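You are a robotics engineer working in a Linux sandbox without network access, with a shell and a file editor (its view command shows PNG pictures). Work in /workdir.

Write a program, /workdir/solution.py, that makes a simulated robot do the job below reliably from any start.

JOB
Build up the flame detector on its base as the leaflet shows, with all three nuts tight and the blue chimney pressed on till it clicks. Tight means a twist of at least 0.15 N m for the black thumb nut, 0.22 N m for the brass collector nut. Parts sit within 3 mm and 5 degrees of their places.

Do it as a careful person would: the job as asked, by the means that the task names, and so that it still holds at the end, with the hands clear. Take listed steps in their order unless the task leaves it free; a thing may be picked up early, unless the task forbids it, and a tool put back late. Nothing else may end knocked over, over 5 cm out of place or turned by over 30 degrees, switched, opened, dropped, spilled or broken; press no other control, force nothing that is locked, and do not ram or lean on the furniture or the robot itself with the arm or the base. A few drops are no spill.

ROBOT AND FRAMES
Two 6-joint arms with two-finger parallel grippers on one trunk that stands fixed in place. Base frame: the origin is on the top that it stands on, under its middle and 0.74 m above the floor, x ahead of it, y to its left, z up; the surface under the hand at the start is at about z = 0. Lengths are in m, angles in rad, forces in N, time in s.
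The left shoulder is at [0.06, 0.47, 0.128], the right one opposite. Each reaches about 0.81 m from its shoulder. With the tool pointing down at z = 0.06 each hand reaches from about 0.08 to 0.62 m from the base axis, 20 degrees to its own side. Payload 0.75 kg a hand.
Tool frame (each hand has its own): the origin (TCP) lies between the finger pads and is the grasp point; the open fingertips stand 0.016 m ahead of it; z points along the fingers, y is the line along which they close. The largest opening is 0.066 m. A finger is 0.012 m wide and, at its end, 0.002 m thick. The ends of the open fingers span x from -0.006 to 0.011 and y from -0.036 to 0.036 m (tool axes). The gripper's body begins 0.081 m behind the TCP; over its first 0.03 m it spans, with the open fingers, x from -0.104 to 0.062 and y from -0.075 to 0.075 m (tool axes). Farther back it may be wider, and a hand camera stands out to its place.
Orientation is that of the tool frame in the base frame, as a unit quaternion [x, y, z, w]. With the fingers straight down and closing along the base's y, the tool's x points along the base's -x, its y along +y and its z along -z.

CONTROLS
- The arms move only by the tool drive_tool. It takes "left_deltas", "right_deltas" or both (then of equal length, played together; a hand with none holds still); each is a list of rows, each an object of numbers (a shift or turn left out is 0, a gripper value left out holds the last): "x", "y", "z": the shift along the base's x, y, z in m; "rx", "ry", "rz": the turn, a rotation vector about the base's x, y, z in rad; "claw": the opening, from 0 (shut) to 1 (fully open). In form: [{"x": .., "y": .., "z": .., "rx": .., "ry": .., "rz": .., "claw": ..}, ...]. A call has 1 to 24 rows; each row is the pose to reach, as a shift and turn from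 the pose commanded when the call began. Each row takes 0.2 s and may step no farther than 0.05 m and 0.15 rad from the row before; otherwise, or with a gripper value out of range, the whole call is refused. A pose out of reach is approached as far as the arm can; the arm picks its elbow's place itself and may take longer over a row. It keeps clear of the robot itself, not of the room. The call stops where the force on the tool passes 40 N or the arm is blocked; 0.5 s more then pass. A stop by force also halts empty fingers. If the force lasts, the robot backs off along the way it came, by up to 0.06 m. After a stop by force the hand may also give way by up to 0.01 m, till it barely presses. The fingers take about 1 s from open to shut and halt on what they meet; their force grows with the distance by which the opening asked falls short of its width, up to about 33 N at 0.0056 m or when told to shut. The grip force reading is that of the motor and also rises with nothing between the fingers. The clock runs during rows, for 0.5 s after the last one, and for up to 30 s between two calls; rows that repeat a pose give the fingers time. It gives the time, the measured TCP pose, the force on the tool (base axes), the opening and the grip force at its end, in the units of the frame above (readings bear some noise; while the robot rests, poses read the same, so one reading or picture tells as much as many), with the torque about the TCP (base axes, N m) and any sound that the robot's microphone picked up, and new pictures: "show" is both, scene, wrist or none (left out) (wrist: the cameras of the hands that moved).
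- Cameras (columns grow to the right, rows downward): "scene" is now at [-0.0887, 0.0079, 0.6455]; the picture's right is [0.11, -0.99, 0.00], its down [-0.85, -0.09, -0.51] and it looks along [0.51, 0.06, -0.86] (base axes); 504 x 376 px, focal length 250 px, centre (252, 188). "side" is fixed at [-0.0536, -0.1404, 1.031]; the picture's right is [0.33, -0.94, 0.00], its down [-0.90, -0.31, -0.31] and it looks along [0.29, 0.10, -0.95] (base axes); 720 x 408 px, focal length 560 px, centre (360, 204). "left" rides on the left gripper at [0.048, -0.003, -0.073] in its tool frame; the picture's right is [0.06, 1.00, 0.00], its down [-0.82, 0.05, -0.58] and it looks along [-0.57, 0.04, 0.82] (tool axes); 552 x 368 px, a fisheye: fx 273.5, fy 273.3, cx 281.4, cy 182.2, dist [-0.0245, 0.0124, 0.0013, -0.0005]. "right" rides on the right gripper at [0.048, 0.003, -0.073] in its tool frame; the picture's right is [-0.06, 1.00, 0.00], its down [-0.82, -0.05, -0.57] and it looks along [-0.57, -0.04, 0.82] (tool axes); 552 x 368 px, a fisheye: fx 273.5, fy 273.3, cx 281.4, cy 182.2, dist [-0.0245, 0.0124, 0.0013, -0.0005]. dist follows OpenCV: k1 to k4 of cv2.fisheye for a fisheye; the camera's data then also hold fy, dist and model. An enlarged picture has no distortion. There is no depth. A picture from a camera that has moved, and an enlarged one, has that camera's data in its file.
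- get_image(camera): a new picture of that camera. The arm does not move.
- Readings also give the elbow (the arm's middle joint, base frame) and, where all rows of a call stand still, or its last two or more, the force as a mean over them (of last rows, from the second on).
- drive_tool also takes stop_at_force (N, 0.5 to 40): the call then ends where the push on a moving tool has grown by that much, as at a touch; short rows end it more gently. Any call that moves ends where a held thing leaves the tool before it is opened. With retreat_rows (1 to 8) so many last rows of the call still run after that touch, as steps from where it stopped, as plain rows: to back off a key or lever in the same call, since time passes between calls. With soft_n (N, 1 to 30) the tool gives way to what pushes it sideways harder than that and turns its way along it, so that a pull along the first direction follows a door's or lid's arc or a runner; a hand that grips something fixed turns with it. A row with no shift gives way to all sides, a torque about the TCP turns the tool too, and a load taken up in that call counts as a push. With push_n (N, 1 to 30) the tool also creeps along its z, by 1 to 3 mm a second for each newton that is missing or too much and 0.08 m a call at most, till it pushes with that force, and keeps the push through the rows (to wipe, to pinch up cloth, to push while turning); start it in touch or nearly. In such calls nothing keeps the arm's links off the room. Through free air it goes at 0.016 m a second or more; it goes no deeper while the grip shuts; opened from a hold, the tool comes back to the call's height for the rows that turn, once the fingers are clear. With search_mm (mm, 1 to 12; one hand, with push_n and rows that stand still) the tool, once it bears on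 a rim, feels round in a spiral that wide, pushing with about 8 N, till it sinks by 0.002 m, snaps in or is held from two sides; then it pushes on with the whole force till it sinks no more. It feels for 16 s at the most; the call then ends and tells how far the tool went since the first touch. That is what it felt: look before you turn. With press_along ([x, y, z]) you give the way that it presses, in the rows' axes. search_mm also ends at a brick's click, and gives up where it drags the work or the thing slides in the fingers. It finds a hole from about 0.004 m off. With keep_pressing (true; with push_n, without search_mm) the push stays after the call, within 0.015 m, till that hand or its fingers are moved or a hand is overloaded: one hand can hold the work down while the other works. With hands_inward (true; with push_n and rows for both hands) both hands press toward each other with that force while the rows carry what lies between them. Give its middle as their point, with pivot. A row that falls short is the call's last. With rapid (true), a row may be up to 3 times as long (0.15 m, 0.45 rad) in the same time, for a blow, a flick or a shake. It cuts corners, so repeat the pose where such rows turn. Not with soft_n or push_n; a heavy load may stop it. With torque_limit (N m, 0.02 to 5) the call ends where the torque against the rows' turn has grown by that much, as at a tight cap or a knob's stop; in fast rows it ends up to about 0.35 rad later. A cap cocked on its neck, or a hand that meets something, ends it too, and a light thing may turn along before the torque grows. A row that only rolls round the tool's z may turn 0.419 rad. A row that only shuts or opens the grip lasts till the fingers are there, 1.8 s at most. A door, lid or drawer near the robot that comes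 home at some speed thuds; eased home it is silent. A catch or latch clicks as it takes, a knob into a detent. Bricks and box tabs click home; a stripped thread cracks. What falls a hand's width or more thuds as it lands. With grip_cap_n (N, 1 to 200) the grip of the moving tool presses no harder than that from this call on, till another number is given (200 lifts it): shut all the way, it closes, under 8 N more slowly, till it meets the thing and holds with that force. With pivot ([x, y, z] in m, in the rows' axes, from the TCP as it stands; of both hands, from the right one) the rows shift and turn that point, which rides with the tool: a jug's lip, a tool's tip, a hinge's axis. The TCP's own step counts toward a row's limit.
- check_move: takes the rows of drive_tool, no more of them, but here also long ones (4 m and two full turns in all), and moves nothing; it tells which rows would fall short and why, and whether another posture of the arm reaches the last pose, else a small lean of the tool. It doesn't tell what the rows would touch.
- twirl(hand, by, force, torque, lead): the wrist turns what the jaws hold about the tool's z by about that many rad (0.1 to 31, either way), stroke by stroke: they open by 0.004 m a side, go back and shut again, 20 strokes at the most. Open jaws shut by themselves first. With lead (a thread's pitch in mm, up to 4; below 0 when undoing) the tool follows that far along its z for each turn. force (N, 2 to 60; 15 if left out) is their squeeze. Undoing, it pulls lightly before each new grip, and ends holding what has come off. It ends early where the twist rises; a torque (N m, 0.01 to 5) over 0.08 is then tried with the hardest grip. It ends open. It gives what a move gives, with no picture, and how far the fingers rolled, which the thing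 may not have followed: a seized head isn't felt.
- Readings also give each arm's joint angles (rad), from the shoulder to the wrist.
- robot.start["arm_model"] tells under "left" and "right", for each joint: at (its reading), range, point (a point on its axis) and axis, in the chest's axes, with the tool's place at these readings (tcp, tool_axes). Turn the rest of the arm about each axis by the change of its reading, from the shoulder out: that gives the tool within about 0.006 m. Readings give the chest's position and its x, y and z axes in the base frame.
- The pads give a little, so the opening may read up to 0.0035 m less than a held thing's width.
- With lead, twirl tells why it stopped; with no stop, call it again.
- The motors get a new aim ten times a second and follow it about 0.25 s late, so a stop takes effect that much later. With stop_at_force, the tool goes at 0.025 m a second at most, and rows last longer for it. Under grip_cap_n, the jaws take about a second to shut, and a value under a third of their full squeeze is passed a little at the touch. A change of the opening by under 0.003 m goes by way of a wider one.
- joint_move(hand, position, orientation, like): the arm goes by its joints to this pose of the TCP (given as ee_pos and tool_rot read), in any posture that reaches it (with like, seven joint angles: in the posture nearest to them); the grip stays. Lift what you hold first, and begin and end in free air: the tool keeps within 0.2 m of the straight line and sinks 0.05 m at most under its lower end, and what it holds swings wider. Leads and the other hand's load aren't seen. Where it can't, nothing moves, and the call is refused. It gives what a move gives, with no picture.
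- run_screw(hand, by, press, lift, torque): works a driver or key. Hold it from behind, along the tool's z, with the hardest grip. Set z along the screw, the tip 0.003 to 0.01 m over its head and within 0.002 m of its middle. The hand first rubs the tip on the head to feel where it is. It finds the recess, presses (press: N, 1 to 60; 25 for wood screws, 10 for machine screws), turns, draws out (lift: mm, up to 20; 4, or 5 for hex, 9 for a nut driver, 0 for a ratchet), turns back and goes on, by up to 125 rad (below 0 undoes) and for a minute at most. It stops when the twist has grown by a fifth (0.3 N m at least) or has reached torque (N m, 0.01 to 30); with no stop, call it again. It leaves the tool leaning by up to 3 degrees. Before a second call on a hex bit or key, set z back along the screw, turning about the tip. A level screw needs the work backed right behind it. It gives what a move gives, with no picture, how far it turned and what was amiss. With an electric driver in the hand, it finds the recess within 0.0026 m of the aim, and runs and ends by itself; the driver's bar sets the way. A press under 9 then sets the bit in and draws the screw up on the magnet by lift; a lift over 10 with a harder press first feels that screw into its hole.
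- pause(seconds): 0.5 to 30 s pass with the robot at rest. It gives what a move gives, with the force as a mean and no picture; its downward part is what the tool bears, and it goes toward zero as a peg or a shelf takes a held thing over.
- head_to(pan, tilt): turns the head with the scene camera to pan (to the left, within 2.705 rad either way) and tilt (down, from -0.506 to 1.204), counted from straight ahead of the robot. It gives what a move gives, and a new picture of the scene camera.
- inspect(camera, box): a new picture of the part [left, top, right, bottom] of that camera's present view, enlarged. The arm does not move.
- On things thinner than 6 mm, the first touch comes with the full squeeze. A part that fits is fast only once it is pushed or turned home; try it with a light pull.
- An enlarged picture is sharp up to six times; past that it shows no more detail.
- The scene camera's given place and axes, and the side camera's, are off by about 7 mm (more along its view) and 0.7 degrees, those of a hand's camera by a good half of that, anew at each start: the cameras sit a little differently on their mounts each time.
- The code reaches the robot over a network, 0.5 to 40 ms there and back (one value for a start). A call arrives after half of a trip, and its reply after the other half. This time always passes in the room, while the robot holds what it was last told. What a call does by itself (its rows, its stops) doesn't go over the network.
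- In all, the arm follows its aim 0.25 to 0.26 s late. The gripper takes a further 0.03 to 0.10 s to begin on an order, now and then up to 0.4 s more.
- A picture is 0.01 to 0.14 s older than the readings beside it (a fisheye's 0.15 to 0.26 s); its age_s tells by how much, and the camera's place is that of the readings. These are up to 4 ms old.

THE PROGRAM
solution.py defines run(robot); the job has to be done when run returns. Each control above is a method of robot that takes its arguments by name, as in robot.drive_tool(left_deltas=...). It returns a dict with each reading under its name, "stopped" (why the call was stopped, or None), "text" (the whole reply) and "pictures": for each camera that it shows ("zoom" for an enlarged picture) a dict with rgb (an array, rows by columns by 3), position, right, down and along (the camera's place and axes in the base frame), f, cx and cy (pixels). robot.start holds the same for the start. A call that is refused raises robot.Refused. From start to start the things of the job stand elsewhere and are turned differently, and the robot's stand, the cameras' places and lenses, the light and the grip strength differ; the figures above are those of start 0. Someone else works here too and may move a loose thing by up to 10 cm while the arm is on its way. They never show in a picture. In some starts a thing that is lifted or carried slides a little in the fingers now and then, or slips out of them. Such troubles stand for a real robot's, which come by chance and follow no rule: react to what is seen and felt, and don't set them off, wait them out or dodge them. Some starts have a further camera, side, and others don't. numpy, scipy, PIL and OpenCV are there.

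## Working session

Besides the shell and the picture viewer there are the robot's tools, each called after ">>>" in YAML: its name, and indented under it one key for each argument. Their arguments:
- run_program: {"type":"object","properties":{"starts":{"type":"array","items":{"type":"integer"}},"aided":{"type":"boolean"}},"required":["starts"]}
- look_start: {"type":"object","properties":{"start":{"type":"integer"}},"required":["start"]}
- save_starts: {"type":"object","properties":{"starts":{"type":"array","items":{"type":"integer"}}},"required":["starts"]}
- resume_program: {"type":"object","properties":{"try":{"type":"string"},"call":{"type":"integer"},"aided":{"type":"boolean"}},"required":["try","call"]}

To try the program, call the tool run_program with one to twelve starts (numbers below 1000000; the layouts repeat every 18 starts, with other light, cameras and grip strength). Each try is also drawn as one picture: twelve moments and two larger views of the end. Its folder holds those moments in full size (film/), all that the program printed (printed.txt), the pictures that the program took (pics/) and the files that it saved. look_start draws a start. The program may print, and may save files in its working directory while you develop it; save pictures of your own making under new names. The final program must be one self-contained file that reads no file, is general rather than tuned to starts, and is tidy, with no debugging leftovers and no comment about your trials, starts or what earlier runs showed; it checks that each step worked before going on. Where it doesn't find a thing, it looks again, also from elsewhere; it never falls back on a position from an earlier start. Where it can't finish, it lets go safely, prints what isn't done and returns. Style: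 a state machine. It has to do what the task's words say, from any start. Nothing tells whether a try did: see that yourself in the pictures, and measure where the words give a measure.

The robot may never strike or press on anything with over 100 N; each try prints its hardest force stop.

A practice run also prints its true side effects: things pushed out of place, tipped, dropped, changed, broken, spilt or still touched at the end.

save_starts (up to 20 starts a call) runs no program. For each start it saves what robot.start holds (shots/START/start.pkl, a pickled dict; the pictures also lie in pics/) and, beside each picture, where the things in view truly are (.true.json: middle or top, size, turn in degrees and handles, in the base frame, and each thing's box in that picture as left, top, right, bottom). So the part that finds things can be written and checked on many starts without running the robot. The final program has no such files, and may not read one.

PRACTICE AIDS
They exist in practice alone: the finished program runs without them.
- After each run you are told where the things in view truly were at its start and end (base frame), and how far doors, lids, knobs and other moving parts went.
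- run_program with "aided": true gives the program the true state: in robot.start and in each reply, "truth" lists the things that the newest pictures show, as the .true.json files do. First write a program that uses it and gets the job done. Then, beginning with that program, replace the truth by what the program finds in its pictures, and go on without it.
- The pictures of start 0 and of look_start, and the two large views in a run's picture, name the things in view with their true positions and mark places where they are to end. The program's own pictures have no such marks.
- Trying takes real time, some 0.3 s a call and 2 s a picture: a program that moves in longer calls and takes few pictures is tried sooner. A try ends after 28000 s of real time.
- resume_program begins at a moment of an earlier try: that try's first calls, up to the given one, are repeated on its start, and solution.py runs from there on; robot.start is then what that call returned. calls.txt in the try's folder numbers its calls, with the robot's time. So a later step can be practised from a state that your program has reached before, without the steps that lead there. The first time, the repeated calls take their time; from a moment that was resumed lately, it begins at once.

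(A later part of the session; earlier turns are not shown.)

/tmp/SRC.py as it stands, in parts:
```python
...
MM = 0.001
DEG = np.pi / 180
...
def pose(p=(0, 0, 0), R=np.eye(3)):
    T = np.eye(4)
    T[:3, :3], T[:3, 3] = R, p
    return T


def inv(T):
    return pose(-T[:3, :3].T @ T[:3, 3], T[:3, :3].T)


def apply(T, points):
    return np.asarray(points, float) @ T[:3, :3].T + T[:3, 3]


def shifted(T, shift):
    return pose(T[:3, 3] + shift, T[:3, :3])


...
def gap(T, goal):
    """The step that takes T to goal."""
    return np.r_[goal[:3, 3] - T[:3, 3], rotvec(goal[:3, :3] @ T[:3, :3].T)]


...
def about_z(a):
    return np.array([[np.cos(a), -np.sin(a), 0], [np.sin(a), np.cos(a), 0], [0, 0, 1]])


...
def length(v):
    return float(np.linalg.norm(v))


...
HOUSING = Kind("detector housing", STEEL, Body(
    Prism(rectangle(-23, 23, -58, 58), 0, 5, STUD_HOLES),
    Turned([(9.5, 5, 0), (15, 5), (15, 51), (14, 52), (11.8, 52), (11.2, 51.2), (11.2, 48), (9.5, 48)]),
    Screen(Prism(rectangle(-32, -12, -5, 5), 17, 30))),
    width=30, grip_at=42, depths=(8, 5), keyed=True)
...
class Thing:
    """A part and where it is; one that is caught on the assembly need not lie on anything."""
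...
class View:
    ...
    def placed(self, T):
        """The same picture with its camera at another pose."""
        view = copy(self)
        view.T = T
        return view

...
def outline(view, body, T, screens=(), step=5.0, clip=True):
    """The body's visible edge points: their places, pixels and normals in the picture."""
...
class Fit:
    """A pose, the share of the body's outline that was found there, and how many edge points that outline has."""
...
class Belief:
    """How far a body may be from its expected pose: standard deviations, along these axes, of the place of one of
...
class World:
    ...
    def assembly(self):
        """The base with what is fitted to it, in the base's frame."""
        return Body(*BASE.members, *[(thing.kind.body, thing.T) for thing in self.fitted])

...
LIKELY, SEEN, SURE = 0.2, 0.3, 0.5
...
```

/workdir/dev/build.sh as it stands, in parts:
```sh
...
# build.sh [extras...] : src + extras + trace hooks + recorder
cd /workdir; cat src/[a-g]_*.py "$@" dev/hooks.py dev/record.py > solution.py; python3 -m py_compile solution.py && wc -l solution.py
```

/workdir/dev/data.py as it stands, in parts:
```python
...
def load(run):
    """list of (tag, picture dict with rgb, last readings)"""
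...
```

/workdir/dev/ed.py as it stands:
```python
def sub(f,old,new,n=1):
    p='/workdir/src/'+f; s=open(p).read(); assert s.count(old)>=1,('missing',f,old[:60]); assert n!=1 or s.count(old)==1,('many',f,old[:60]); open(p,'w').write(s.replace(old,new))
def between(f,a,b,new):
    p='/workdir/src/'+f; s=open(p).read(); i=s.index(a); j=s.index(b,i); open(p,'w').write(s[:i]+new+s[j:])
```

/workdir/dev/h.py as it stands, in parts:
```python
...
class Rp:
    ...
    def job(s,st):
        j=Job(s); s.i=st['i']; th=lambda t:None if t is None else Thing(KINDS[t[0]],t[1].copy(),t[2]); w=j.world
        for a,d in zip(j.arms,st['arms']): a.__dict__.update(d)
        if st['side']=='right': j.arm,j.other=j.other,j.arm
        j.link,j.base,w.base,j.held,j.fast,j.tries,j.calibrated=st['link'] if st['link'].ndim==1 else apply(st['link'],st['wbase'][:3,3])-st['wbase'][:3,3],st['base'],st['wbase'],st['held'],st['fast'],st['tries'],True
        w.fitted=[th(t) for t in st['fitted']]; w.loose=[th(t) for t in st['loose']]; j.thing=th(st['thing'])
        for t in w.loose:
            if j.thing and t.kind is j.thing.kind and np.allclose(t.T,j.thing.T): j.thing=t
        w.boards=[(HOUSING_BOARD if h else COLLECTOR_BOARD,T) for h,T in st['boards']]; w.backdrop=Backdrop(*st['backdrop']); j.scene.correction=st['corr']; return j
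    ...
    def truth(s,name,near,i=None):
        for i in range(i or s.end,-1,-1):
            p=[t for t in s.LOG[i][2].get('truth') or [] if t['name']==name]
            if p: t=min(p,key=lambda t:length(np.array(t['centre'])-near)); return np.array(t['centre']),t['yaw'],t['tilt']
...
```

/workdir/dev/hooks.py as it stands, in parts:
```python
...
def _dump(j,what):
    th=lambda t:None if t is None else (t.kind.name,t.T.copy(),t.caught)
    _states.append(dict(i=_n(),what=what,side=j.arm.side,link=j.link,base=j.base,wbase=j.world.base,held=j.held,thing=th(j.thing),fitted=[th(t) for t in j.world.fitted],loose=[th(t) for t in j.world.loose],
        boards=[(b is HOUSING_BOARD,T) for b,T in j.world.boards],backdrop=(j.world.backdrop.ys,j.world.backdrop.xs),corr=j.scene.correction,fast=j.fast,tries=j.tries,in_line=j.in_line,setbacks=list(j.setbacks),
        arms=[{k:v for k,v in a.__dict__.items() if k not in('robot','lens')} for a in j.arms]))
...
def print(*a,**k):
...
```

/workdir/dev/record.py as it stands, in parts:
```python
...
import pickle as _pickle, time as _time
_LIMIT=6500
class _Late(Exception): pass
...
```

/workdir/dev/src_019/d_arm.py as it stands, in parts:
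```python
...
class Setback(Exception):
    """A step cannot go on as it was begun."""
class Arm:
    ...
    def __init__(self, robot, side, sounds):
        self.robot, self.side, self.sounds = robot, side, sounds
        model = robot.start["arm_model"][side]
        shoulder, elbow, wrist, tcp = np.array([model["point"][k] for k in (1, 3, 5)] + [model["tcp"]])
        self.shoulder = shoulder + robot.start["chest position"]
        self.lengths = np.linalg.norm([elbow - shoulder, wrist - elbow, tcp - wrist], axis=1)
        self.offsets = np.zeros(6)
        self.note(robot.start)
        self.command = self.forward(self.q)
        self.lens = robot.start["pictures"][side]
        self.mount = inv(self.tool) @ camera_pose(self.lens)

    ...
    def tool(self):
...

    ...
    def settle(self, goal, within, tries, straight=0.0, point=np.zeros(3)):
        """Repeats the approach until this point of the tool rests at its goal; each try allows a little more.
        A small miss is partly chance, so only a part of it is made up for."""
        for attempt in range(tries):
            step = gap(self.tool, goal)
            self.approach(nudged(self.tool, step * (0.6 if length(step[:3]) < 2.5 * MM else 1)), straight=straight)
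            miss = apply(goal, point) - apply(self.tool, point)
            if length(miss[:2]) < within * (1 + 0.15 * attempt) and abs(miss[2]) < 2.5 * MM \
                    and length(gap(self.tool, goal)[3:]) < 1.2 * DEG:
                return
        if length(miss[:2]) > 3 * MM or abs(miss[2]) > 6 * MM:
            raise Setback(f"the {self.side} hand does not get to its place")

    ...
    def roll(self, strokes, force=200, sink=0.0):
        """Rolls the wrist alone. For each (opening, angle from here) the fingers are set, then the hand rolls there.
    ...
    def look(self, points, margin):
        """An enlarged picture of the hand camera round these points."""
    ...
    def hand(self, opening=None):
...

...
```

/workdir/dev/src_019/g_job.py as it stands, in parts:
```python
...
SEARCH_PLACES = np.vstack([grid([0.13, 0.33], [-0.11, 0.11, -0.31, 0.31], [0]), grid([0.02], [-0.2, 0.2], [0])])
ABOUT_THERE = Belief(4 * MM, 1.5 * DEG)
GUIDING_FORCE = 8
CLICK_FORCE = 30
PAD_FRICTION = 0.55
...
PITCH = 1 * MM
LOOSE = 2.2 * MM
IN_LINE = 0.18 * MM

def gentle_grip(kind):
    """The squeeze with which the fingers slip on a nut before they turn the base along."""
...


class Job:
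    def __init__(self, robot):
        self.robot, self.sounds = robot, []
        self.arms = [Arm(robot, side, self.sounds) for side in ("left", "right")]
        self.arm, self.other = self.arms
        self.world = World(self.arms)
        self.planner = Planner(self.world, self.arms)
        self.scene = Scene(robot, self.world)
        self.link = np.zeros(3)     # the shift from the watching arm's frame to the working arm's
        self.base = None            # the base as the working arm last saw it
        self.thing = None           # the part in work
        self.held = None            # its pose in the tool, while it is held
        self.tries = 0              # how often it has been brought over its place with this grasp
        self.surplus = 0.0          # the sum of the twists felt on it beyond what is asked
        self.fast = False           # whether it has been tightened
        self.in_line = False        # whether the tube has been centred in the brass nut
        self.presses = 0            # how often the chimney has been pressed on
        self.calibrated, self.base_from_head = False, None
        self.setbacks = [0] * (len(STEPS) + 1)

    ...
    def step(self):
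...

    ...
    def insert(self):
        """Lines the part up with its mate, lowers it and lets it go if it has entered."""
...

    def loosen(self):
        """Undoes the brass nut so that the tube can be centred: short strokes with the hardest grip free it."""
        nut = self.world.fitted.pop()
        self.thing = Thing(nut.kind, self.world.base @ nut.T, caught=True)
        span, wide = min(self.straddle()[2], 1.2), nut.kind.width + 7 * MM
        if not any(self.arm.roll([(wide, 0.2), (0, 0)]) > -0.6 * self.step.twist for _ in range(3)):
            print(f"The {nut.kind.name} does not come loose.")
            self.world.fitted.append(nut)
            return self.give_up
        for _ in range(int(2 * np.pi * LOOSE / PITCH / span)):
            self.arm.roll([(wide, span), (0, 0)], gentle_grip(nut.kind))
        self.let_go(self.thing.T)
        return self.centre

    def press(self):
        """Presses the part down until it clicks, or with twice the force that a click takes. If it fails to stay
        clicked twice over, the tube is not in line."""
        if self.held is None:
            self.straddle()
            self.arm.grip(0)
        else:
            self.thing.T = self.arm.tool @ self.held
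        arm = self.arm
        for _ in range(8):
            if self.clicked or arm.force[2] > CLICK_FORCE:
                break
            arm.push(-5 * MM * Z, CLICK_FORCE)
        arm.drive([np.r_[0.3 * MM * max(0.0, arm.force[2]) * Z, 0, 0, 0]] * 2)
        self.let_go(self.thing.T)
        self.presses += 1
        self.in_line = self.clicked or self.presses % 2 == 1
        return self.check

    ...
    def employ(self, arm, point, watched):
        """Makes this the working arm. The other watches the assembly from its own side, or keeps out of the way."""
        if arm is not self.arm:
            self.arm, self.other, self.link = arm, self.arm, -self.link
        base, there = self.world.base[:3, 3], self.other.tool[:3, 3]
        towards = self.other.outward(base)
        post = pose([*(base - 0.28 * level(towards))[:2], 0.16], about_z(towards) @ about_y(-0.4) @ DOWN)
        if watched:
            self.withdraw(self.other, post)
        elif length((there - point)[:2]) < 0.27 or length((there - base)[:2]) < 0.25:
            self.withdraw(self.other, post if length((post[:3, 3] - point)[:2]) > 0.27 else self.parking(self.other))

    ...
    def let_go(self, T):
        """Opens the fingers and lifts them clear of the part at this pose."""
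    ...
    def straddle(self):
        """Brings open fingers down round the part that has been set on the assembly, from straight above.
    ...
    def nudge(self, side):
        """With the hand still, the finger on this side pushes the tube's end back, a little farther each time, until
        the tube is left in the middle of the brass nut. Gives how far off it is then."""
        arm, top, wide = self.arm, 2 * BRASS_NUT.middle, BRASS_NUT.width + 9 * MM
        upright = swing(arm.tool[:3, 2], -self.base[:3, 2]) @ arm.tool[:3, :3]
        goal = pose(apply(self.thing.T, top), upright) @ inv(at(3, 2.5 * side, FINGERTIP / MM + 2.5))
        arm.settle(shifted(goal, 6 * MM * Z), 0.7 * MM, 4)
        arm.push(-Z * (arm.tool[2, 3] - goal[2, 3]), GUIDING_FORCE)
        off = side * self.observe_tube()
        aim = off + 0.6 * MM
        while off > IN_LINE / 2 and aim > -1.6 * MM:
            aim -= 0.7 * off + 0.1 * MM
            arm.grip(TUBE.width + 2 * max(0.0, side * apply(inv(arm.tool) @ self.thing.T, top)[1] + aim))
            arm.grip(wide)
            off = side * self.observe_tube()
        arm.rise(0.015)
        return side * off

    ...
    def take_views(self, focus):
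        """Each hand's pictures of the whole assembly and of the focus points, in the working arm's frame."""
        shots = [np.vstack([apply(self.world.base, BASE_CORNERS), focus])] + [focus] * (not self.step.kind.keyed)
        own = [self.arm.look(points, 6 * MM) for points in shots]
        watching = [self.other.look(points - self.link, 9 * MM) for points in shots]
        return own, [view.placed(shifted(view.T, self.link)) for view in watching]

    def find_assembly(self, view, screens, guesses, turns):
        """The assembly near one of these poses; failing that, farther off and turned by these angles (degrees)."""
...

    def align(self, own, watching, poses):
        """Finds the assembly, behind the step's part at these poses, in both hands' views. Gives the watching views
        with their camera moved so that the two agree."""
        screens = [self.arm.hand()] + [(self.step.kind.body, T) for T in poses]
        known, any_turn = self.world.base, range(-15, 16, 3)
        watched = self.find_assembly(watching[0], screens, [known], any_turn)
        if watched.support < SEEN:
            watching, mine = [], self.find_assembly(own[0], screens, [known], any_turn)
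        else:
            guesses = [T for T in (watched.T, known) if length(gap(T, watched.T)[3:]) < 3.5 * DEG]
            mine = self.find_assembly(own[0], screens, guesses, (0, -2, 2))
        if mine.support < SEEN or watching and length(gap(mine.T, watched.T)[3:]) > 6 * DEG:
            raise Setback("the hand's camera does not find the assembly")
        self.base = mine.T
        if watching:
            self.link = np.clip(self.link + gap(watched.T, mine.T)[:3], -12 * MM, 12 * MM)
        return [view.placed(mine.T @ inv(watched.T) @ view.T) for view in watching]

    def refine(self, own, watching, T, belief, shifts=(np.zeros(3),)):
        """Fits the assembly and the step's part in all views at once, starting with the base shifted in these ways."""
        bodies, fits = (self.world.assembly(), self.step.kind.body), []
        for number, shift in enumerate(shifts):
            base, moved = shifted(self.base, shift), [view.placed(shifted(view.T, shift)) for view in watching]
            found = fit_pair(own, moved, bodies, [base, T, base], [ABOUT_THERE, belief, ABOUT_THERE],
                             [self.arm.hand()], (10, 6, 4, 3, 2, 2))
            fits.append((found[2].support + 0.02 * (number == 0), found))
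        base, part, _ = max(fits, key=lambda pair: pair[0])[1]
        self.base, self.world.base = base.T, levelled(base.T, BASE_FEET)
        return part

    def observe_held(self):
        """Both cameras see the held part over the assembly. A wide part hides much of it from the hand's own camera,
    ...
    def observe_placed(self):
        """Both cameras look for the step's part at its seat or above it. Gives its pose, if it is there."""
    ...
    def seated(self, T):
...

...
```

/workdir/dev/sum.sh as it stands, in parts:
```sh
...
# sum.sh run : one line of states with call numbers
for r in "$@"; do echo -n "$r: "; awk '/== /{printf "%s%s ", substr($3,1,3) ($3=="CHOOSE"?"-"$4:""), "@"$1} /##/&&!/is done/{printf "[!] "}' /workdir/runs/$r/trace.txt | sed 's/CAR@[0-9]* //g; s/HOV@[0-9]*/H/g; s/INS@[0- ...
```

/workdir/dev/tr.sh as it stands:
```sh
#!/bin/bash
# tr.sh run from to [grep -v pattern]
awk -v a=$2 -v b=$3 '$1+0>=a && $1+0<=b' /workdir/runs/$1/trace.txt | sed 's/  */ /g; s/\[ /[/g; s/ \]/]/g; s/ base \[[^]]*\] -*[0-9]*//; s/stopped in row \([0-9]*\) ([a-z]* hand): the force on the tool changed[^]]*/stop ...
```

```bash
cd /workdir && n=$(grep '== PRESS' runs/019_start60/trace.txt | head -1 | cut -d' ' -f1); W=175 dev/tr.sh 019_start60 $n 2000 'plan|settle|exam|placed' | head -60; python3 - <<'E'
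import pickle
L=pickle.load(open('/workdir/runs/019_start60/log.pkl','rb')); p=None
for i,(n,k,r) in enumerate(L):
    if i>len(L)-130:
        t=[(t['name'][:6],t['centre'],t['yaw']) for t in r.get('truth') or [] if t['name'] in('brass collector nut','collector tube')]
        if t and t!=p: print(i,n,t); p=t
E
```

```text
607 obs [0.6, 0.58, (0.59, 0.68)] p [0.1 0.2 122.2] tilt 0.4 yaw -135.2 change [0 0 -0.1] [0 0 0] TRUE [1 0 122] yaw -77 tilt 1
607 == PRESS 9 right t 1296.9
608 push [0 0 -5] went [0.3 -0.1 -1.9] F [-0.6 -0.4 7.2] w 18.4 ['heard: snap'] TRUE [1 0 120] yaw -77 tilt 0
610 grip 28.00 w 28.1 g 0.0 ['heard: pop']
611 rise 63 went [-2.9 -1 58.3] w 28.1
612 ## clicked False ['snap', 'pop']
627 push [0 0 -24] went [1.2 0.7 -21.7] F [3.5 -7.1 1.2] w 29.0 TRUE [1 0 120] yaw -77 tilt 0
628 grip 0.00 w 18.6 g 33.2 ['heard: snap']
629 push [0 0 -5] went [0 0 0] F [3 -7.2 5.7] w 18.6 TRUE [1 0 120] yaw -77 tilt 0
630 push [0 0 -5] went [0 0.1 0] F [0.6 -5.6 8.4] w 18.6 TRUE [1 0 120] yaw -77 tilt 0
631 push [0 0 -5] went [0 0.1 0] F [0.1 -2.1 11.7] w 18.6 TRUE [1 0 120] yaw -77 tilt 0
632 push [0 0 -5] went [-0.1 0.1 -0.1] F [0.8 -3.2 15.5] w 18.6 TRUE [1 0 120] yaw -77 tilt 0
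635 grip 28.00 w 28.7 g 0.0 ['heard: pop']
636 rise 38 went [0.4 2.3 35.7] w 28.7
637 ## creep 0 False ['snap', 'pop', 'snap', 'pop']
649 push [0 0 -21] went [-0.2 1.4 -17.6] F [2.6 -8.7 1.5] w 29.2 TRUE [1 0 120] yaw -78 tilt 0
650 grip 0.00 w 18.1 g 32.6 ['heard: snap']
651 push [0 0 -5] went [0 0.1 0] F [1.8 -8.8 5.4] w 18.1 TRUE [1 0 120] yaw -78 tilt 0
652 push [0 0 -5] went [0 0.1 0] F [0.5 -5.6 8.3] w 18.1 TRUE [1 0 120] yaw -78 tilt 0
653 push [0 0 -5] went [-0.1 0 0] F [1.3 -4.4 11.4] w 18.1 TRUE [1 0 120] yaw -78 tilt 0
654 push [0 0 -5] went [0 0.1 -0.1] F [-0.5 -0.7 14.9] w 18.1 TRUE [1 0 120] yaw -78 tilt 0
659 grip 28.00 w 28.6 g 0.1 ['heard: pop']
660 rise 40 went [-0.2 0.9 40.5] w 28.6
661 ## creep 1 False ['snap', 'pop', 'snap', 'pop', 'snap', 'pop']
675 push [0 0 -21.5] went [-0.5 1.7 -20.4] F [2.2 -5.4 1] w 29.0 TRUE [1 0 120] yaw -79 tilt 0
676 grip 0.00 w 18.6 g 32.8 ['heard: snap']
677 push [0 0 -5] went [-0.1 0.1 0] F [3.7 -8.4 5.7] w 18.6 TRUE [1 0 120] yaw -79 tilt 0
678 push [0 0 -5] went [0.1 0.1 0] F [2.1 -5.9 9] w 18.6 TRUE [1 0 120] yaw -79 tilt 0
679 push [0 0 -5] went [-0.1 0 -0.1] F [1.3 -4.6 12] w 18.6 TRUE [1 0 120] yaw -79 tilt 0
680 push [0 0 -5] went [0.1 0 0] F [-0.6 0.1 15.8] w 18.6 TRUE [1 0 120] yaw -79 tilt 0
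681 roll [(0, 0.4), (0, -0.4), (0, 0.0)] M 0.06 w 18.6 tcp [1.3 -1.8 142.9] F [-1.6 2.4 5.3] g 33 TRUE [1 0 120] yaw -81 tilt 0
682 roll [(0, 0.4), (0, -0.4), (0, 0.0)] M 0.04 w 18.6 tcp [1.2 -1.5 141.2] F [-0.4 1.4 4.7] g 33 TRUE [1 0 120] yaw -83 tilt 0
683 roll [(0, 0.4), (0, -0.4), (0, 0.0)] M 0.06 w 18.4 tcp [0.8 -0.8 140.6] F [0.1 -1.6 7.1] g 33 TRUE [1 0 120] yaw -86 tilt 0
684 roll [(0, 0.4), (0, -0.4), (0, 0.0)] M 0.04 w 18.6 tcp [1.3 -1.4 140.7] F [-0.3 -1.6 5.4] g 33 TRUE [1 0 120] yaw 269 tilt 0
685 roll [(0, 0.4), (0, -0.4), (0, 0.0)] M 0.07 w 18.5 tcp [1.1 -0.9 140.6] F [1.9 -4.8 7.1] g 33 TRUE [1 0 120] yaw -82 tilt 0
688 rise 42 went [-0.5 1.7 39.8] w 28.8
689 ## creep 2 True ['snap', 'pop', 'snap', 'pop', 'snap', 'pop', 'snap']
689 == CHECK 9 left t 1576.8
693 ## Step 10 is done: the blue chimney is in its place.
693 == FINISH 10 left t 1576.8
697 ## The flame detector is built up.
697 ## calls 698 wall 4084 cpu 316
569 drive_tool [('collec', [0.255, 0.01, 0.1], -139.0), ('brass ', [0.255, 0.009, 0.107], 82.0)]
685 drive_tool [('collec', [0.255, 0.01, 0.1], -139.0), ('brass ', [0.255, 0.009, 0.107], 94.0)]
```

```bash
cd /workdir && for s in 49 50 53 56 58 60 62 64; do echo "-- $s  nudges: $(grep -c 'tube off' runs/019_start$s/trace.txt)"; grep 'tube off' runs/019_start$s/trace.txt | tail -2 | sed 's/  */ /g' | cut -c1-70; done; cat dev/t_tube.py | head -40
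```

```text
-- 49  nudges: 57
758 tube off -0.09 raw y -0.10 x 0.37 xy [-0.17, 0.35] above 6.8 sup 0
761 tube off -0.08 raw y -0.09 x 0.34 xy [-0.15, 0.32] above 6.7 sup 0
-- 50  nudges: 14
569 tube off 0.03 raw y 0.03 x 0.58 xy [-0.08, 0.57] above 6.1 sup 0.5
577 tube off -0.04 raw y 0.67 x -0.11 xy [-0.02, 0.68] above 6.2 sup 0
-- 53  nudges: 6
625 tube off -0.09 raw y -0.09 x -0.11 xy [0.12, -0.07] above 6.6 sup 
633 tube off -0.04 raw y -0.06 x -0.25 xy [-0.01, -0.25] above 6.6 sup
-- 56  nudges: 77
775 tube off -0.26 raw y 0.44 x -0.07 xy [-0.01, 0.44] above 6.6 sup 0
783 tube off -0.06 raw y -0.08 x 0.31 xy [-0.13, 0.29] above 6.6 sup 0
-- 58  nudges: 38
694 tube off -0.57 raw y 0.14 x -0.15 xy [0.12, 0.17] above 6.8 sup 0.
702 tube off 0.03 raw y 0.01 x 0.02 xy [0.01, 0.02] above 6.7 sup 0.65
-- 60  nudges: 8
531 tube off -0.07 raw y 0.63 x -0.01 xy [-0.08, 0.63] above 6.6 sup 0
539 tube off -0.09 raw y -0.11 x 0.52 xy [-0.18, 0.5] above 6.5 sup 0.
-- 62  nudges: 48
718 tube off -0.39 raw y 0.31 x 0.00 xy [-0.06, 0.31] above 6.9 sup 0.
726 tube off -0.07 raw y -0.08 x 0.27 xy [-0.13, 0.26] above 6.8 sup 0
-- 64  nudges: 26
615 tube off 0.09 raw y 0.09 x 0.62 xy [-0.46, -0.43] above 7.0 sup 0.
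623 tube off 0.00 raw y 0.70 x -0.33 xy [-0.7, -0.33] above 6.6 sup 0.
exec(open('/workdir/dev/h.py').read())
import re
np.set_printoptions(precision=2)
ims=[]
for run in sys.argv[1:]:
    R=Rp(run); H=[m for n,k,r in R.LOG for m in re.findall(r'heard: (.*)',r.get('text','')) if m in('snap','pop')]
    P=[s for s in R.states if s['what']=='observe_placed' and len(s['fitted'])==8]
    out=''
    for st in (P[0],P[-1]):
        j=R.job(st); keep={}
        f=Job.refine
        def g(self,own,watching,*a,**k): keep['v']=own,watching; return f(self,own,watching,*a,**k)
        j.refine=g.__get__(j)
        T=j.observe_placed()
        if T is None: out+=' NONE'; continue
        own,watching=keep['v']; tube=j.base@STEPS[6].seat
        tube=pose(T[:3,3]+T[:3,2]*((tube-T)[:3,3]@T[:3,2]),T[:3,:3])
        res=[]
        for v in (own[-1],watching[-1]):
            nut=fit([v],BRASS_NUT.body,T,Belief(1*MM,0.4*DEG),[j.arm.hand(),(TUBE.body,tube)],(6,4,3,2,2))
            U=nut.T@inv(T)@tube; sc=[j.arm.hand(),(BRASS_NUT.body,nut.T),(HOUSING.body,j.base@STEPS[2].seat)]
            top=Body(Turned([(4.8,55,0),(6,55,0),(6,64.2),(5.4,65),(4.8,65)]))
            fd=locate(v,top,[U],1.5*MM,Belief(np.array([1,1,0.05])*MM,0.05*DEG,point=65*MM*Z),sc)
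            e=apply(fd.T,65*MM*Z)-apply(U,65*MM*Z); along=unit((v.eye-U[:3,3])*[1,1,0]); cross=np.cross(Z,along)
            res.append((e@cross/MM,e@along/MM,fd.support,nut.support,e[:2]/MM))
            if st is P[-1] and v is own[-1]: ims.append(draw(v,[(BRASS_NUT.body,nut.T),(top,fd.T)],[j.arm.hand()]))
        out+=' | h %.1f own cross %5.2f along %5.2f (%.2f %.2f) %s  wat %5.2f %s'%(j.seated(T)[2,3]/MM,*res[0],res[1][0],res[1][4])
    print(run,H[-1:],'%.2f'%length(res[0][4]),out,flush=True)
sheet(ims[:6],3,552)
```

```bash
cd /workdir && for s in 50 56 60 62 64; do echo "-- $s"; grep -E 'tube off|placed.*p \[.* 8[789]\.[0-9]\]' runs/019_start$s/trace.txt | sed 's/  */ /g' | awk '/placed/{printf "\n  look:"; next}{printf " %s(%s)", $4, $9}'; echo; done
```

```text
-- 50

  look:
  look:
  look: -1.14(0.83) -1.14(0.75) -1.15(0.85) -0.71(0.47) -0.47(0.38) -0.26(0.38) 0.20(0.30)
  look: -0.30(0.85) -0.35(0.80) -0.34(0.89) -0.14(0.77) -0.14(0.76) 0.03(0.58)
  look: -0.04(-0.11)
  look:
-- 56

  look: -0.74(0.69) -0.73(0.67) -0.74(0.70) -0.60(0.63) -0.41(0.56) -0.40(0.57) -0.45(0.58) -0.38(0.54)
  look: -0.68(0.17) -0.71(0.13) -0.36(0.21) -0.20(0.20) -0.18(0.17) -0.18(0.17) -0.19(0.15) -0.18(0.16) -0.18(0.18) -0.19(0.16) -0.18(0.15) -0.19(0.17) -0.16(0.20)
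  look: -0.39(0.03) -0.40(-0.02) -0.40(0.02) -0.40(0.02) -0.40(0.03) -0.22(0.12) -0.21(0.12) -0.19(0.11) -0.20(0.12) -0.21(0.12) -0.16(0.14)
  look: -0.27(0.40) -0.29(0.33) -0.28(0.40) -0.28(0.39) -0.29(0.41) -0.29(0.40) -0.29(0.39) -0.28(0.38) -0.27(0.39) -0.24(0.32) -0.23(0.33)
  look: -0.22(0.10) -0.24(0.04) -0.24(0.09) -0.24(0.09) -0.24(0.10) -0.24(0.08) -0.26(0.09) -0.21(0.12) -0.16(0.15) -0.17(0.16) -0.19(0.15) -0.18(0.15)
  look: -0.27(0.37) -0.29(0.33) -0.30(0.38) -0.30(0.39) -0.18(0.26) -0.26(0.27) -0.28(0.26) -0.26(0.26) -0.26(0.23) -0.13(0.22) -0.10(0.21) 0.09(0.12)
  look: -0.45(-0.21) -0.45(-0.23) -0.46(-0.23) -0.40(-0.14) -0.40(-0.14) -0.40(-0.13) -0.44(-0.12) -0.28(-0.06) -0.26(-0.07)
  look: -0.06(0.31)
  look:
-- 60

  look: -0.81(-0.00) -0.82(-0.03) -0.82(-0.01) -0.70(0.00) -0.47(0.21) -0.32(0.02) -0.07(-0.01)
  look: -0.09(0.52)
  look:
-- 62

  look: -1.20(0.77) -1.22(0.67) -1.22(0.76) -0.79(0.59) -0.79(0.59) -0.71(0.47) -0.64(0.55)
  look: -0.55(0.01) -0.60(-0.16) 0.01(-0.37)
  look: -1.03(-0.04) -1.06(-0.18) -1.06(-0.05) -1.04(-0.07) -0.73(0.08) -0.61(0.12) -0.38(0.28)
  look: -0.30(0.26) -0.36(0.10) -0.11(0.17) -0.06(0.15)
  look: -0.49(-0.03) -0.51(-0.10) -0.50(0.00) -0.49(-0.00) -0.54(0.02) -0.53(-0.03) -0.48(0.03) -0.30(0.29) -0.32(0.36) -0.40(0.24) -0.15(0.36) -0.16(0.32) -0.16(0.28) -0.16(0.29) -0.17(0.26) -0.17(0.28) 0.04(0.21)
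  look: -0.50(-0.12) -0.54(-0.27) -0.51(-0.12) -0.51(-0.13) -0.50(-0.14) -0.45(-0.13) -0.41(-0.08) -0.45(-0.04) -0.39(0.00)
  look: -0.07(0.27)
  look:
-- 64
 -0.36(-0.49) -0.37(-0.58) -0.36(-0.48) -0.14(-0.48) -0.14(-0.47) -0.14(-0.48) -0.14(-0.47) 0.05(-0.48)
  look: 0.40(0.70) 0.38(0.62) 0.38(0.72) 0.30(0.67) -0.69(0.39)
  look: -0.26(0.58) -0.27(0.53) -0.27(0.58) -0.27(0.58) -0.27(0.59) -0.27(0.59) -0.27(0.59) -0.05(0.55)
  look: -0.63(0.61) -0.67(0.52) -0.67(0.61) 0.09(0.62)
  look: 0.00(-0.33)
  look:
  look:
```

```bash
cd /workdir && cat > /tmp/e1.py <<'E'
import sys; sys.path.insert(0,'/workdir/dev')
from ed import *
J='src/g_job.py'; A='src/d_arm.py'
sub(J,'''        self.link = np.zeros(3)     # the shift from the watching arm's frame to the working arm's
''','')
sub(A,'''        self.offsets = np.zeros(6)
''','''        self.offsets = np.zeros(6)
        self.link = np.zeros(3)     # the shift from its frame, while it watches, to the other arm's
''')
sub(J,'''            self.arm, self.other, self.link = arm, self.arm, -self.link
''','''            self.arm, self.other = arm, self.arm
''')
sub(J,'''        watching = [self.other.look(points - self.link, 9 * MM) for points in shots]
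        return own, [view.placed(shifted(view.T, self.link)) for view in watching]
''','''        watching = [self.other.look(points - self.other.link, 9 * MM) for points in shots]
        return own, [view.placed(shifted(view.T, self.other.link)) for view in watching]
''')
between(J,'    def align(self','    def refine(self','''    def align(self, own, watching, poses):
        """Finds the assembly, behind the step's part at these poses, in both hands' views. Where the part hides it
        from the hand's own camera, it is taken to stand as before. Gives the watching views with their camera moved
        so that the two agree."""
        screens = [self.arm.hand()] + [(self.step.kind.body, T) for T in poses]
        known, any_turn = self.world.base, range(-15, 16, 3)
        watched = self.find_assembly(watching[0], screens, [known], any_turn)
        if watched.support < SEEN:
            watching, mine = [], self.find_assembly(own[0], screens, [known], any_turn)
        else:
            change = gap(known, watched.T)
            guesses = [known] * int(length(change[:3]) < 12 * MM and length(change[3:]) < 3.5 * DEG) + [watched.T]
            hidden = len(outline(own[0], self.world.assembly(), guesses[0], screens)[0]) < 150
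            mine = Fit(guesses[0], 1.0) if hidden else self.find_assembly(own[0], screens, guesses, (0, -2, 2))
        if mine.support < SEEN or watching and length(gap(mine.T, watched.T)[3:]) > 6 * DEG:
            raise Setback("the hand's camera does not find the assembly")
        self.base = mine.T
        if watching:
            self.other.link = np.clip(self.other.link + gap(watched.T, mine.T)[:3], -12 * MM, 12 * MM)
        return [view.placed(mine.T @ inv(watched.T) @ view.T) for view in watching]

''')
sub(J,'[ABOUT_THERE, belief, ABOUT_THERE]','[JUST_THERE, belief, ABOUT_THERE]')
sub(J,'''ABOUT_THERE = Belief(4 * MM, 1.5 * DEG)
''','''ABOUT_THERE = Belief(4 * MM, 1.5 * DEG)
JUST_THERE = Belief(1.2 * MM, 1.5 * DEG)
''')
sub(A,'''            miss = apply(goal, point) - apply(self.tool, point)
''','''            miss = apply(goal, point) - apply(self.tool, point)
            if self.force[2] > 7:
                raise Setback(f"the {self.side} hand has come down on something")
''')
between(J,'    def loosen(self','    def press(self','''    def loosen(self):
        """Undoes the brass nut so that the tube can be centred. A short stroke with the hardest grip frees it."""
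        nut = self.world.fitted.pop()
        self.thing = Thing(nut.kind, self.world.base @ nut.T, caught=True)
        span, wide = min(self.straddle()[2], 1.2), nut.kind.width + 7 * MM
        self.arm.roll([(wide, 0.45), (0, 0)])
        for _ in range(int(2 * np.pi * LOOSE / PITCH / span)):
            if self.arm.roll([(wide, span), (0, 0)], gentle_grip(nut.kind)) < -self.step.twist:
                raise Setback(f"the {nut.kind.name} does not come loose")
        self.let_go(self.thing.T)
        return self.centre

''')
sub(J,'IN_LINE = 0.18 * MM','IN_LINE = 0.2 * MM')
sub(J,'while off > IN_LINE / 2 and','while off > 0.6 * IN_LINE and')
sub('dev/hooks.py','link=j.link','link=j.other.link')
sub('dev/h.py','j.link,j.base,w.base','j.other.link,j.base,w.base')
E
cat dev/ed.py; python3 /tmp/e1.py; sed -i 's/j\.link/j.other.link/g' dev/t_obs.py; grep -n "link" src/*.py | cut -c1-150
cat > dev/t_all.py <<'E'
"""t_all.py runs: errors of all observations, replayed"""
exec(open('/workdir/dev/h.py').read())
import os
if os.environ.get('OLD'): JUST_THERE=ABOUT_THERE
E={}
for run in sys.argv[1:]:
    R=Rp(run)
    for st in R.states:
        if st['what'] not in('observe_held','observe_placed'): continue
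        j=R.job(st); k=j.step.kind
        try:
            if j.held is not None: j.observe_held(); T=j.arm.tool@j.held
            else: T=j.observe_placed()
        except Setback as e: print(run,R.end,'setback',e); continue
        if T is None: print(run,R.end,'none'); continue
        t=R.truth(k.name,apply(T,k.middle)); bb=R.truth('detector base',0); S=j.seated(T)
        B=pose([*bb[0][:2],0.004],about_z((bb[1]+90)*DEG)); e=(apply(S,k.middle)-apply(inv(B),t[0]))/MM-(np.array([1.5,0,1.7]) if k is HOUSING else 0)
        E.setdefault((k.name[-8:],st['what'][8:]),[]).append((length(e[:2]),abs(e[2])))
for k,v in E.items(): v=np.array(v); print(k,len(v),'mean xy %.2f z %.2f'%tuple(v.mean(0)),'max %.1f %.1f'%tuple(v.max(0)))
E
export OMP_NUM_THREADS=1 OPENBLAS_NUM_THREADS=1; A="016_start24 016_start26 016_start31 017_start40 019_start53"; (OLD=1 python3 dev/t_all.py $A > /tmp/wa.txt & python3 dev/t_all.py $A > /tmp/wb.txt; wait); paste /tmp/wa.txt /tmp/wb.txt
```

```text
def sub(f,old,new,n=1):
    p='/workdir/src/'+f; s=open(p).read(); assert s.count(old)>=1,('missing',f,old[:60]); assert n!=1 or s.count(old)==1,('many',f,old[:60]); open(p,'w').write(s.replace(old,new))
def between(f,a,b,new):
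    p='/workdir/src/'+f; s=open(p).read(); i=s.index(a); j=s.index(b,i); open(p,'w').write(s[:i]+new+s[j:])
src/g_job.py:35:        self.link = np.zeros(3)     # the shift from the watching arm's frame to the working arm's
src/g_job.py:440:            self.arm, self.other, self.link = arm, self.arm, -self.link
src/g_job.py:602:        watching = [self.other.look(points - self.link, 9 * MM) for points in shots]
src/g_job.py:603:        return own, [view.placed(shifted(view.T, self.link)) for view in watching]
src/g_job.py:630:            self.link = np.clip(self.link + gap(watched.T, mine.T)[:3], -12 * MM, 12 * MM)
Still running in the background as job /tmp/bash_jobs.1000/ebe575ce4e62 (pid 9912).Traceback (most recent call last):
  File "/tmp/e1.py", line 4, in <module>
    sub(J,'''        self.link = np.zeros(3)     # the shift from the watching arm's frame to the working arm's
    ~~~^^^^^^^^^^^^^^^^^^^^^^^^^^^^^^^^^^^^^^^^^^^^^^^^^^^^^^^^^^^^^^^^^^^^^^^^^^^^^^^^^^^^^^^^^^^^^^^^^^^^^^^^
    ''','')
    ^^^^^^^
  File "/workdir/dev/ed.py", line 2, in sub
    p='/workdir/src/'+f; s=open(p).read(); assert s.count(old)>=1,('missing',f,old[:60]); assert n!=1 or s.count(old)==1,('many',f,old[:60]); open(p,'w').write(s.replace(old,new))
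                           ~~~~^^^
FileNotFoundError: [Errno 2] No such file or directory: '/workdir/src/src/g_job.py'
```

```bash
cd /workdir; cat /tmp/bash_jobs.1000/ebe575ce4e62/rc 2>/dev/null; tail -30 /tmp/bash_jobs.1000/ebe575ce4e62/stdout; pgrep -af t_all; diff -rq src dev/src_019
```

```text
0
def sub(f,old,new,n=1):
    p='/workdir/src/'+f; s=open(p).read(); assert s.count(old)>=1,('missing',f,old[:60]); assert n!=1 or s.count(old)==1,('many',f,old[:60]); open(p,'w').write(s.replace(old,new))
def between(f,a,b,new):
    p='/workdir/src/'+f; s=open(p).read(); i=s.index(a); j=s.index(b,i); open(p,'w').write(s[:i]+new+s[j:])
src/g_job.py:35:        self.link = np.zeros(3)     # the shift from the watching arm's frame to the working arm's
src/g_job.py:440:            self.arm, self.other, self.link = arm, self.arm, -self.link
src/g_job.py:602:        watching = [self.other.look(points - self.link, 9 * MM) for points in shots]
src/g_job.py:603:        return own, [view.placed(shifted(view.T, self.link)) for view in watching]
src/g_job.py:630:            self.link = np.clip(self.link + gap(watched.T, mine.T)[:3], -12 * MM, 12 * MM)
016_start26 407 setback the collector tube is not to be seen in the fingers	016_start26 407 setback the collector tube is not to be seen in the fingers
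016_start26 428 setback the collector tube is not to be seen in the fingers	016_start26 428 setback the collector tube is not to be seen in the fingers
('lame jet', 'held') 15 mean xy 0.40 z 0.63 max 0.7 1.0	('lame jet', 'held') 15 mean xy 0.40 z 0.63 max 0.7 1.0
('lame jet', 'placed') 5 mean xy 0.36 z 0.35 max 0.5 0.5	('lame jet', 'placed') 5 mean xy 0.36 z 0.35 max 0.5 0.5
('d gasket', 'held') 15 mean xy 0.67 z 0.74 max 3.4 1.5	('d gasket', 'held') 15 mean xy 0.67 z 0.74 max 3.4 1.5
('d gasket', 'placed') 5 mean xy 0.45 z 0.55 max 0.8 0.8	('d gasket', 'placed') 5 mean xy 0.45 z 0.55 max 0.8 0.8
(' housing', 'held') 21 mean xy 0.97 z 0.36 max 3.9 1.6	(' housing', 'held') 21 mean xy 0.97 z 0.36 max 3.9 1.6
(' housing', 'placed') 5 mean xy 0.82 z 0.66 max 1.5 1.6	(' housing', 'placed') 5 mean xy 0.82 z 0.66 max 1.5 1.6
('humb nut', 'held') 30 mean xy 0.76 z 0.52 max 1.5 1.8	('humb nut', 'held') 30 mean xy 0.76 z 0.52 max 1.5 1.8
('humb nut', 'placed') 30 mean xy 0.78 z 0.35 max 1.6 1.5	('humb nut', 'placed') 30 mean xy 0.78 z 0.35 max 1.6 1.5
('nsulator', 'held') 33 mean xy 1.10 z 0.43 max 2.3 1.7	('nsulator', 'held') 33 mean xy 1.10 z 0.43 max 2.3 1.7
('nsulator', 'placed') 10 mean xy 1.07 z 0.22 max 1.8 0.6	('nsulator', 'placed') 10 mean xy 1.07 z 0.22 max 1.8 0.6
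('tor tube', 'held') 25 mean xy 1.99 z 0.88 max 4.2 1.7	('tor tube', 'held') 25 mean xy 1.99 z 0.88 max 4.2 1.7
('tor tube', 'placed') 5 mean xy 0.99 z 0.98 max 1.9 1.4	('tor tube', 'placed') 5 mean xy 0.99 z 0.98 max 1.9 1.4
('ctor nut', 'held') 15 mean xy 1.13 z 0.49 max 2.0 1.1	('ctor nut', 'held') 15 mean xy 1.13 z 0.49 max 2.0 1.1
('ctor nut', 'placed') 18 mean xy 0.78 z 0.55 max 1.1 1.6	('ctor nut', 'placed') 18 mean xy 0.78 z 0.55 max 1.1 1.6
(' chimney', 'held') 14 mean xy 0.98 z 0.39 max 1.6 1.7	(' chimney', 'held') 14 mean xy 0.98 z 0.39 max 1.6 1.7
(' chimney', 'placed') 7 mean xy 0.90 z 0.61 max 1.5 3.7	(' chimney', 'placed') 7 mean xy 0.90 z 0.61 max 1.5 3.7
```

```bash
cd /workdir && sed -i "s#J='src/g_job.py'; A='src/d_arm.py'#J='g_job.py'; A='d_arm.py'#; s#sub('dev/#sub('../dev/#" /tmp/e1.py && python3 /tmp/e1.py && grep -n "link" src/*.py dev/h.py dev/hooks.py | cut -c1-130; python3 dev/unused.py; awk 'length>120' src/*.py; export OMP_NUM_THREADS=1 OPENBLAS_NUM_THREADS=1; (timeout 280 python3 dev/t_all.py 016_start26 > /tmp/wa1.txt & ONLY=hover timeout 280 python3 dev/t_wide.py - 019_start51 019_start58 017_start46 017_start47 016_start34 019_start53 > /tmp/wb1.txt;  OLD=1 timeout 200 python3 dev/t_all.py 016_start26 > /tmp/wa0.txt; wait); paste /tmp/wa0.txt /tmp/wa1.txt; cat /tmp/wb1.txt
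```

```text
src/d_arm.py:61:        self.link = np.zeros(3)     # the shift from its frame, while it watches, to the other arm's
src/g_job.py:600:        watching = [self.other.look(points - self.other.link, 9 * MM) for points in shots]
src/g_job.py:601:        return own, [view.placed(shifted(view.T, self.other.link)) for view in watching]
src/g_job.py:631:            self.other.link = np.clip(self.other.link + gap(watched.T, mine.T)[:3], -12 * MM, 12 * MM)
dev/h.py:22:        j.other.link,j.base,w.base,j.held,j.fast,j.tries,j.calibrated=st['link'] if st['link'].ndim==1 else apply(st['
dev/hooks.py:45:    _states.append(dict(i=_n(),what=what,side=j.arm.side,link=j.other.link,base=j.base,wbase=j.world.base,held=j.h
unused []
undefined set()
nearly_from_the_top 1180 {'arm'}
edges 250 {'eye'}
edges 300 {'eye', 'spacing'}
Traceback (most recent call last):
  File "/workdir/dev/t_wide.py", line 21, in <module>
    tb=j.base[:3,3]+e*MM; w,m=last['a'][:2]
                          ^^^
ValueError: not enough values to unpack (expected 2, got 1)
```

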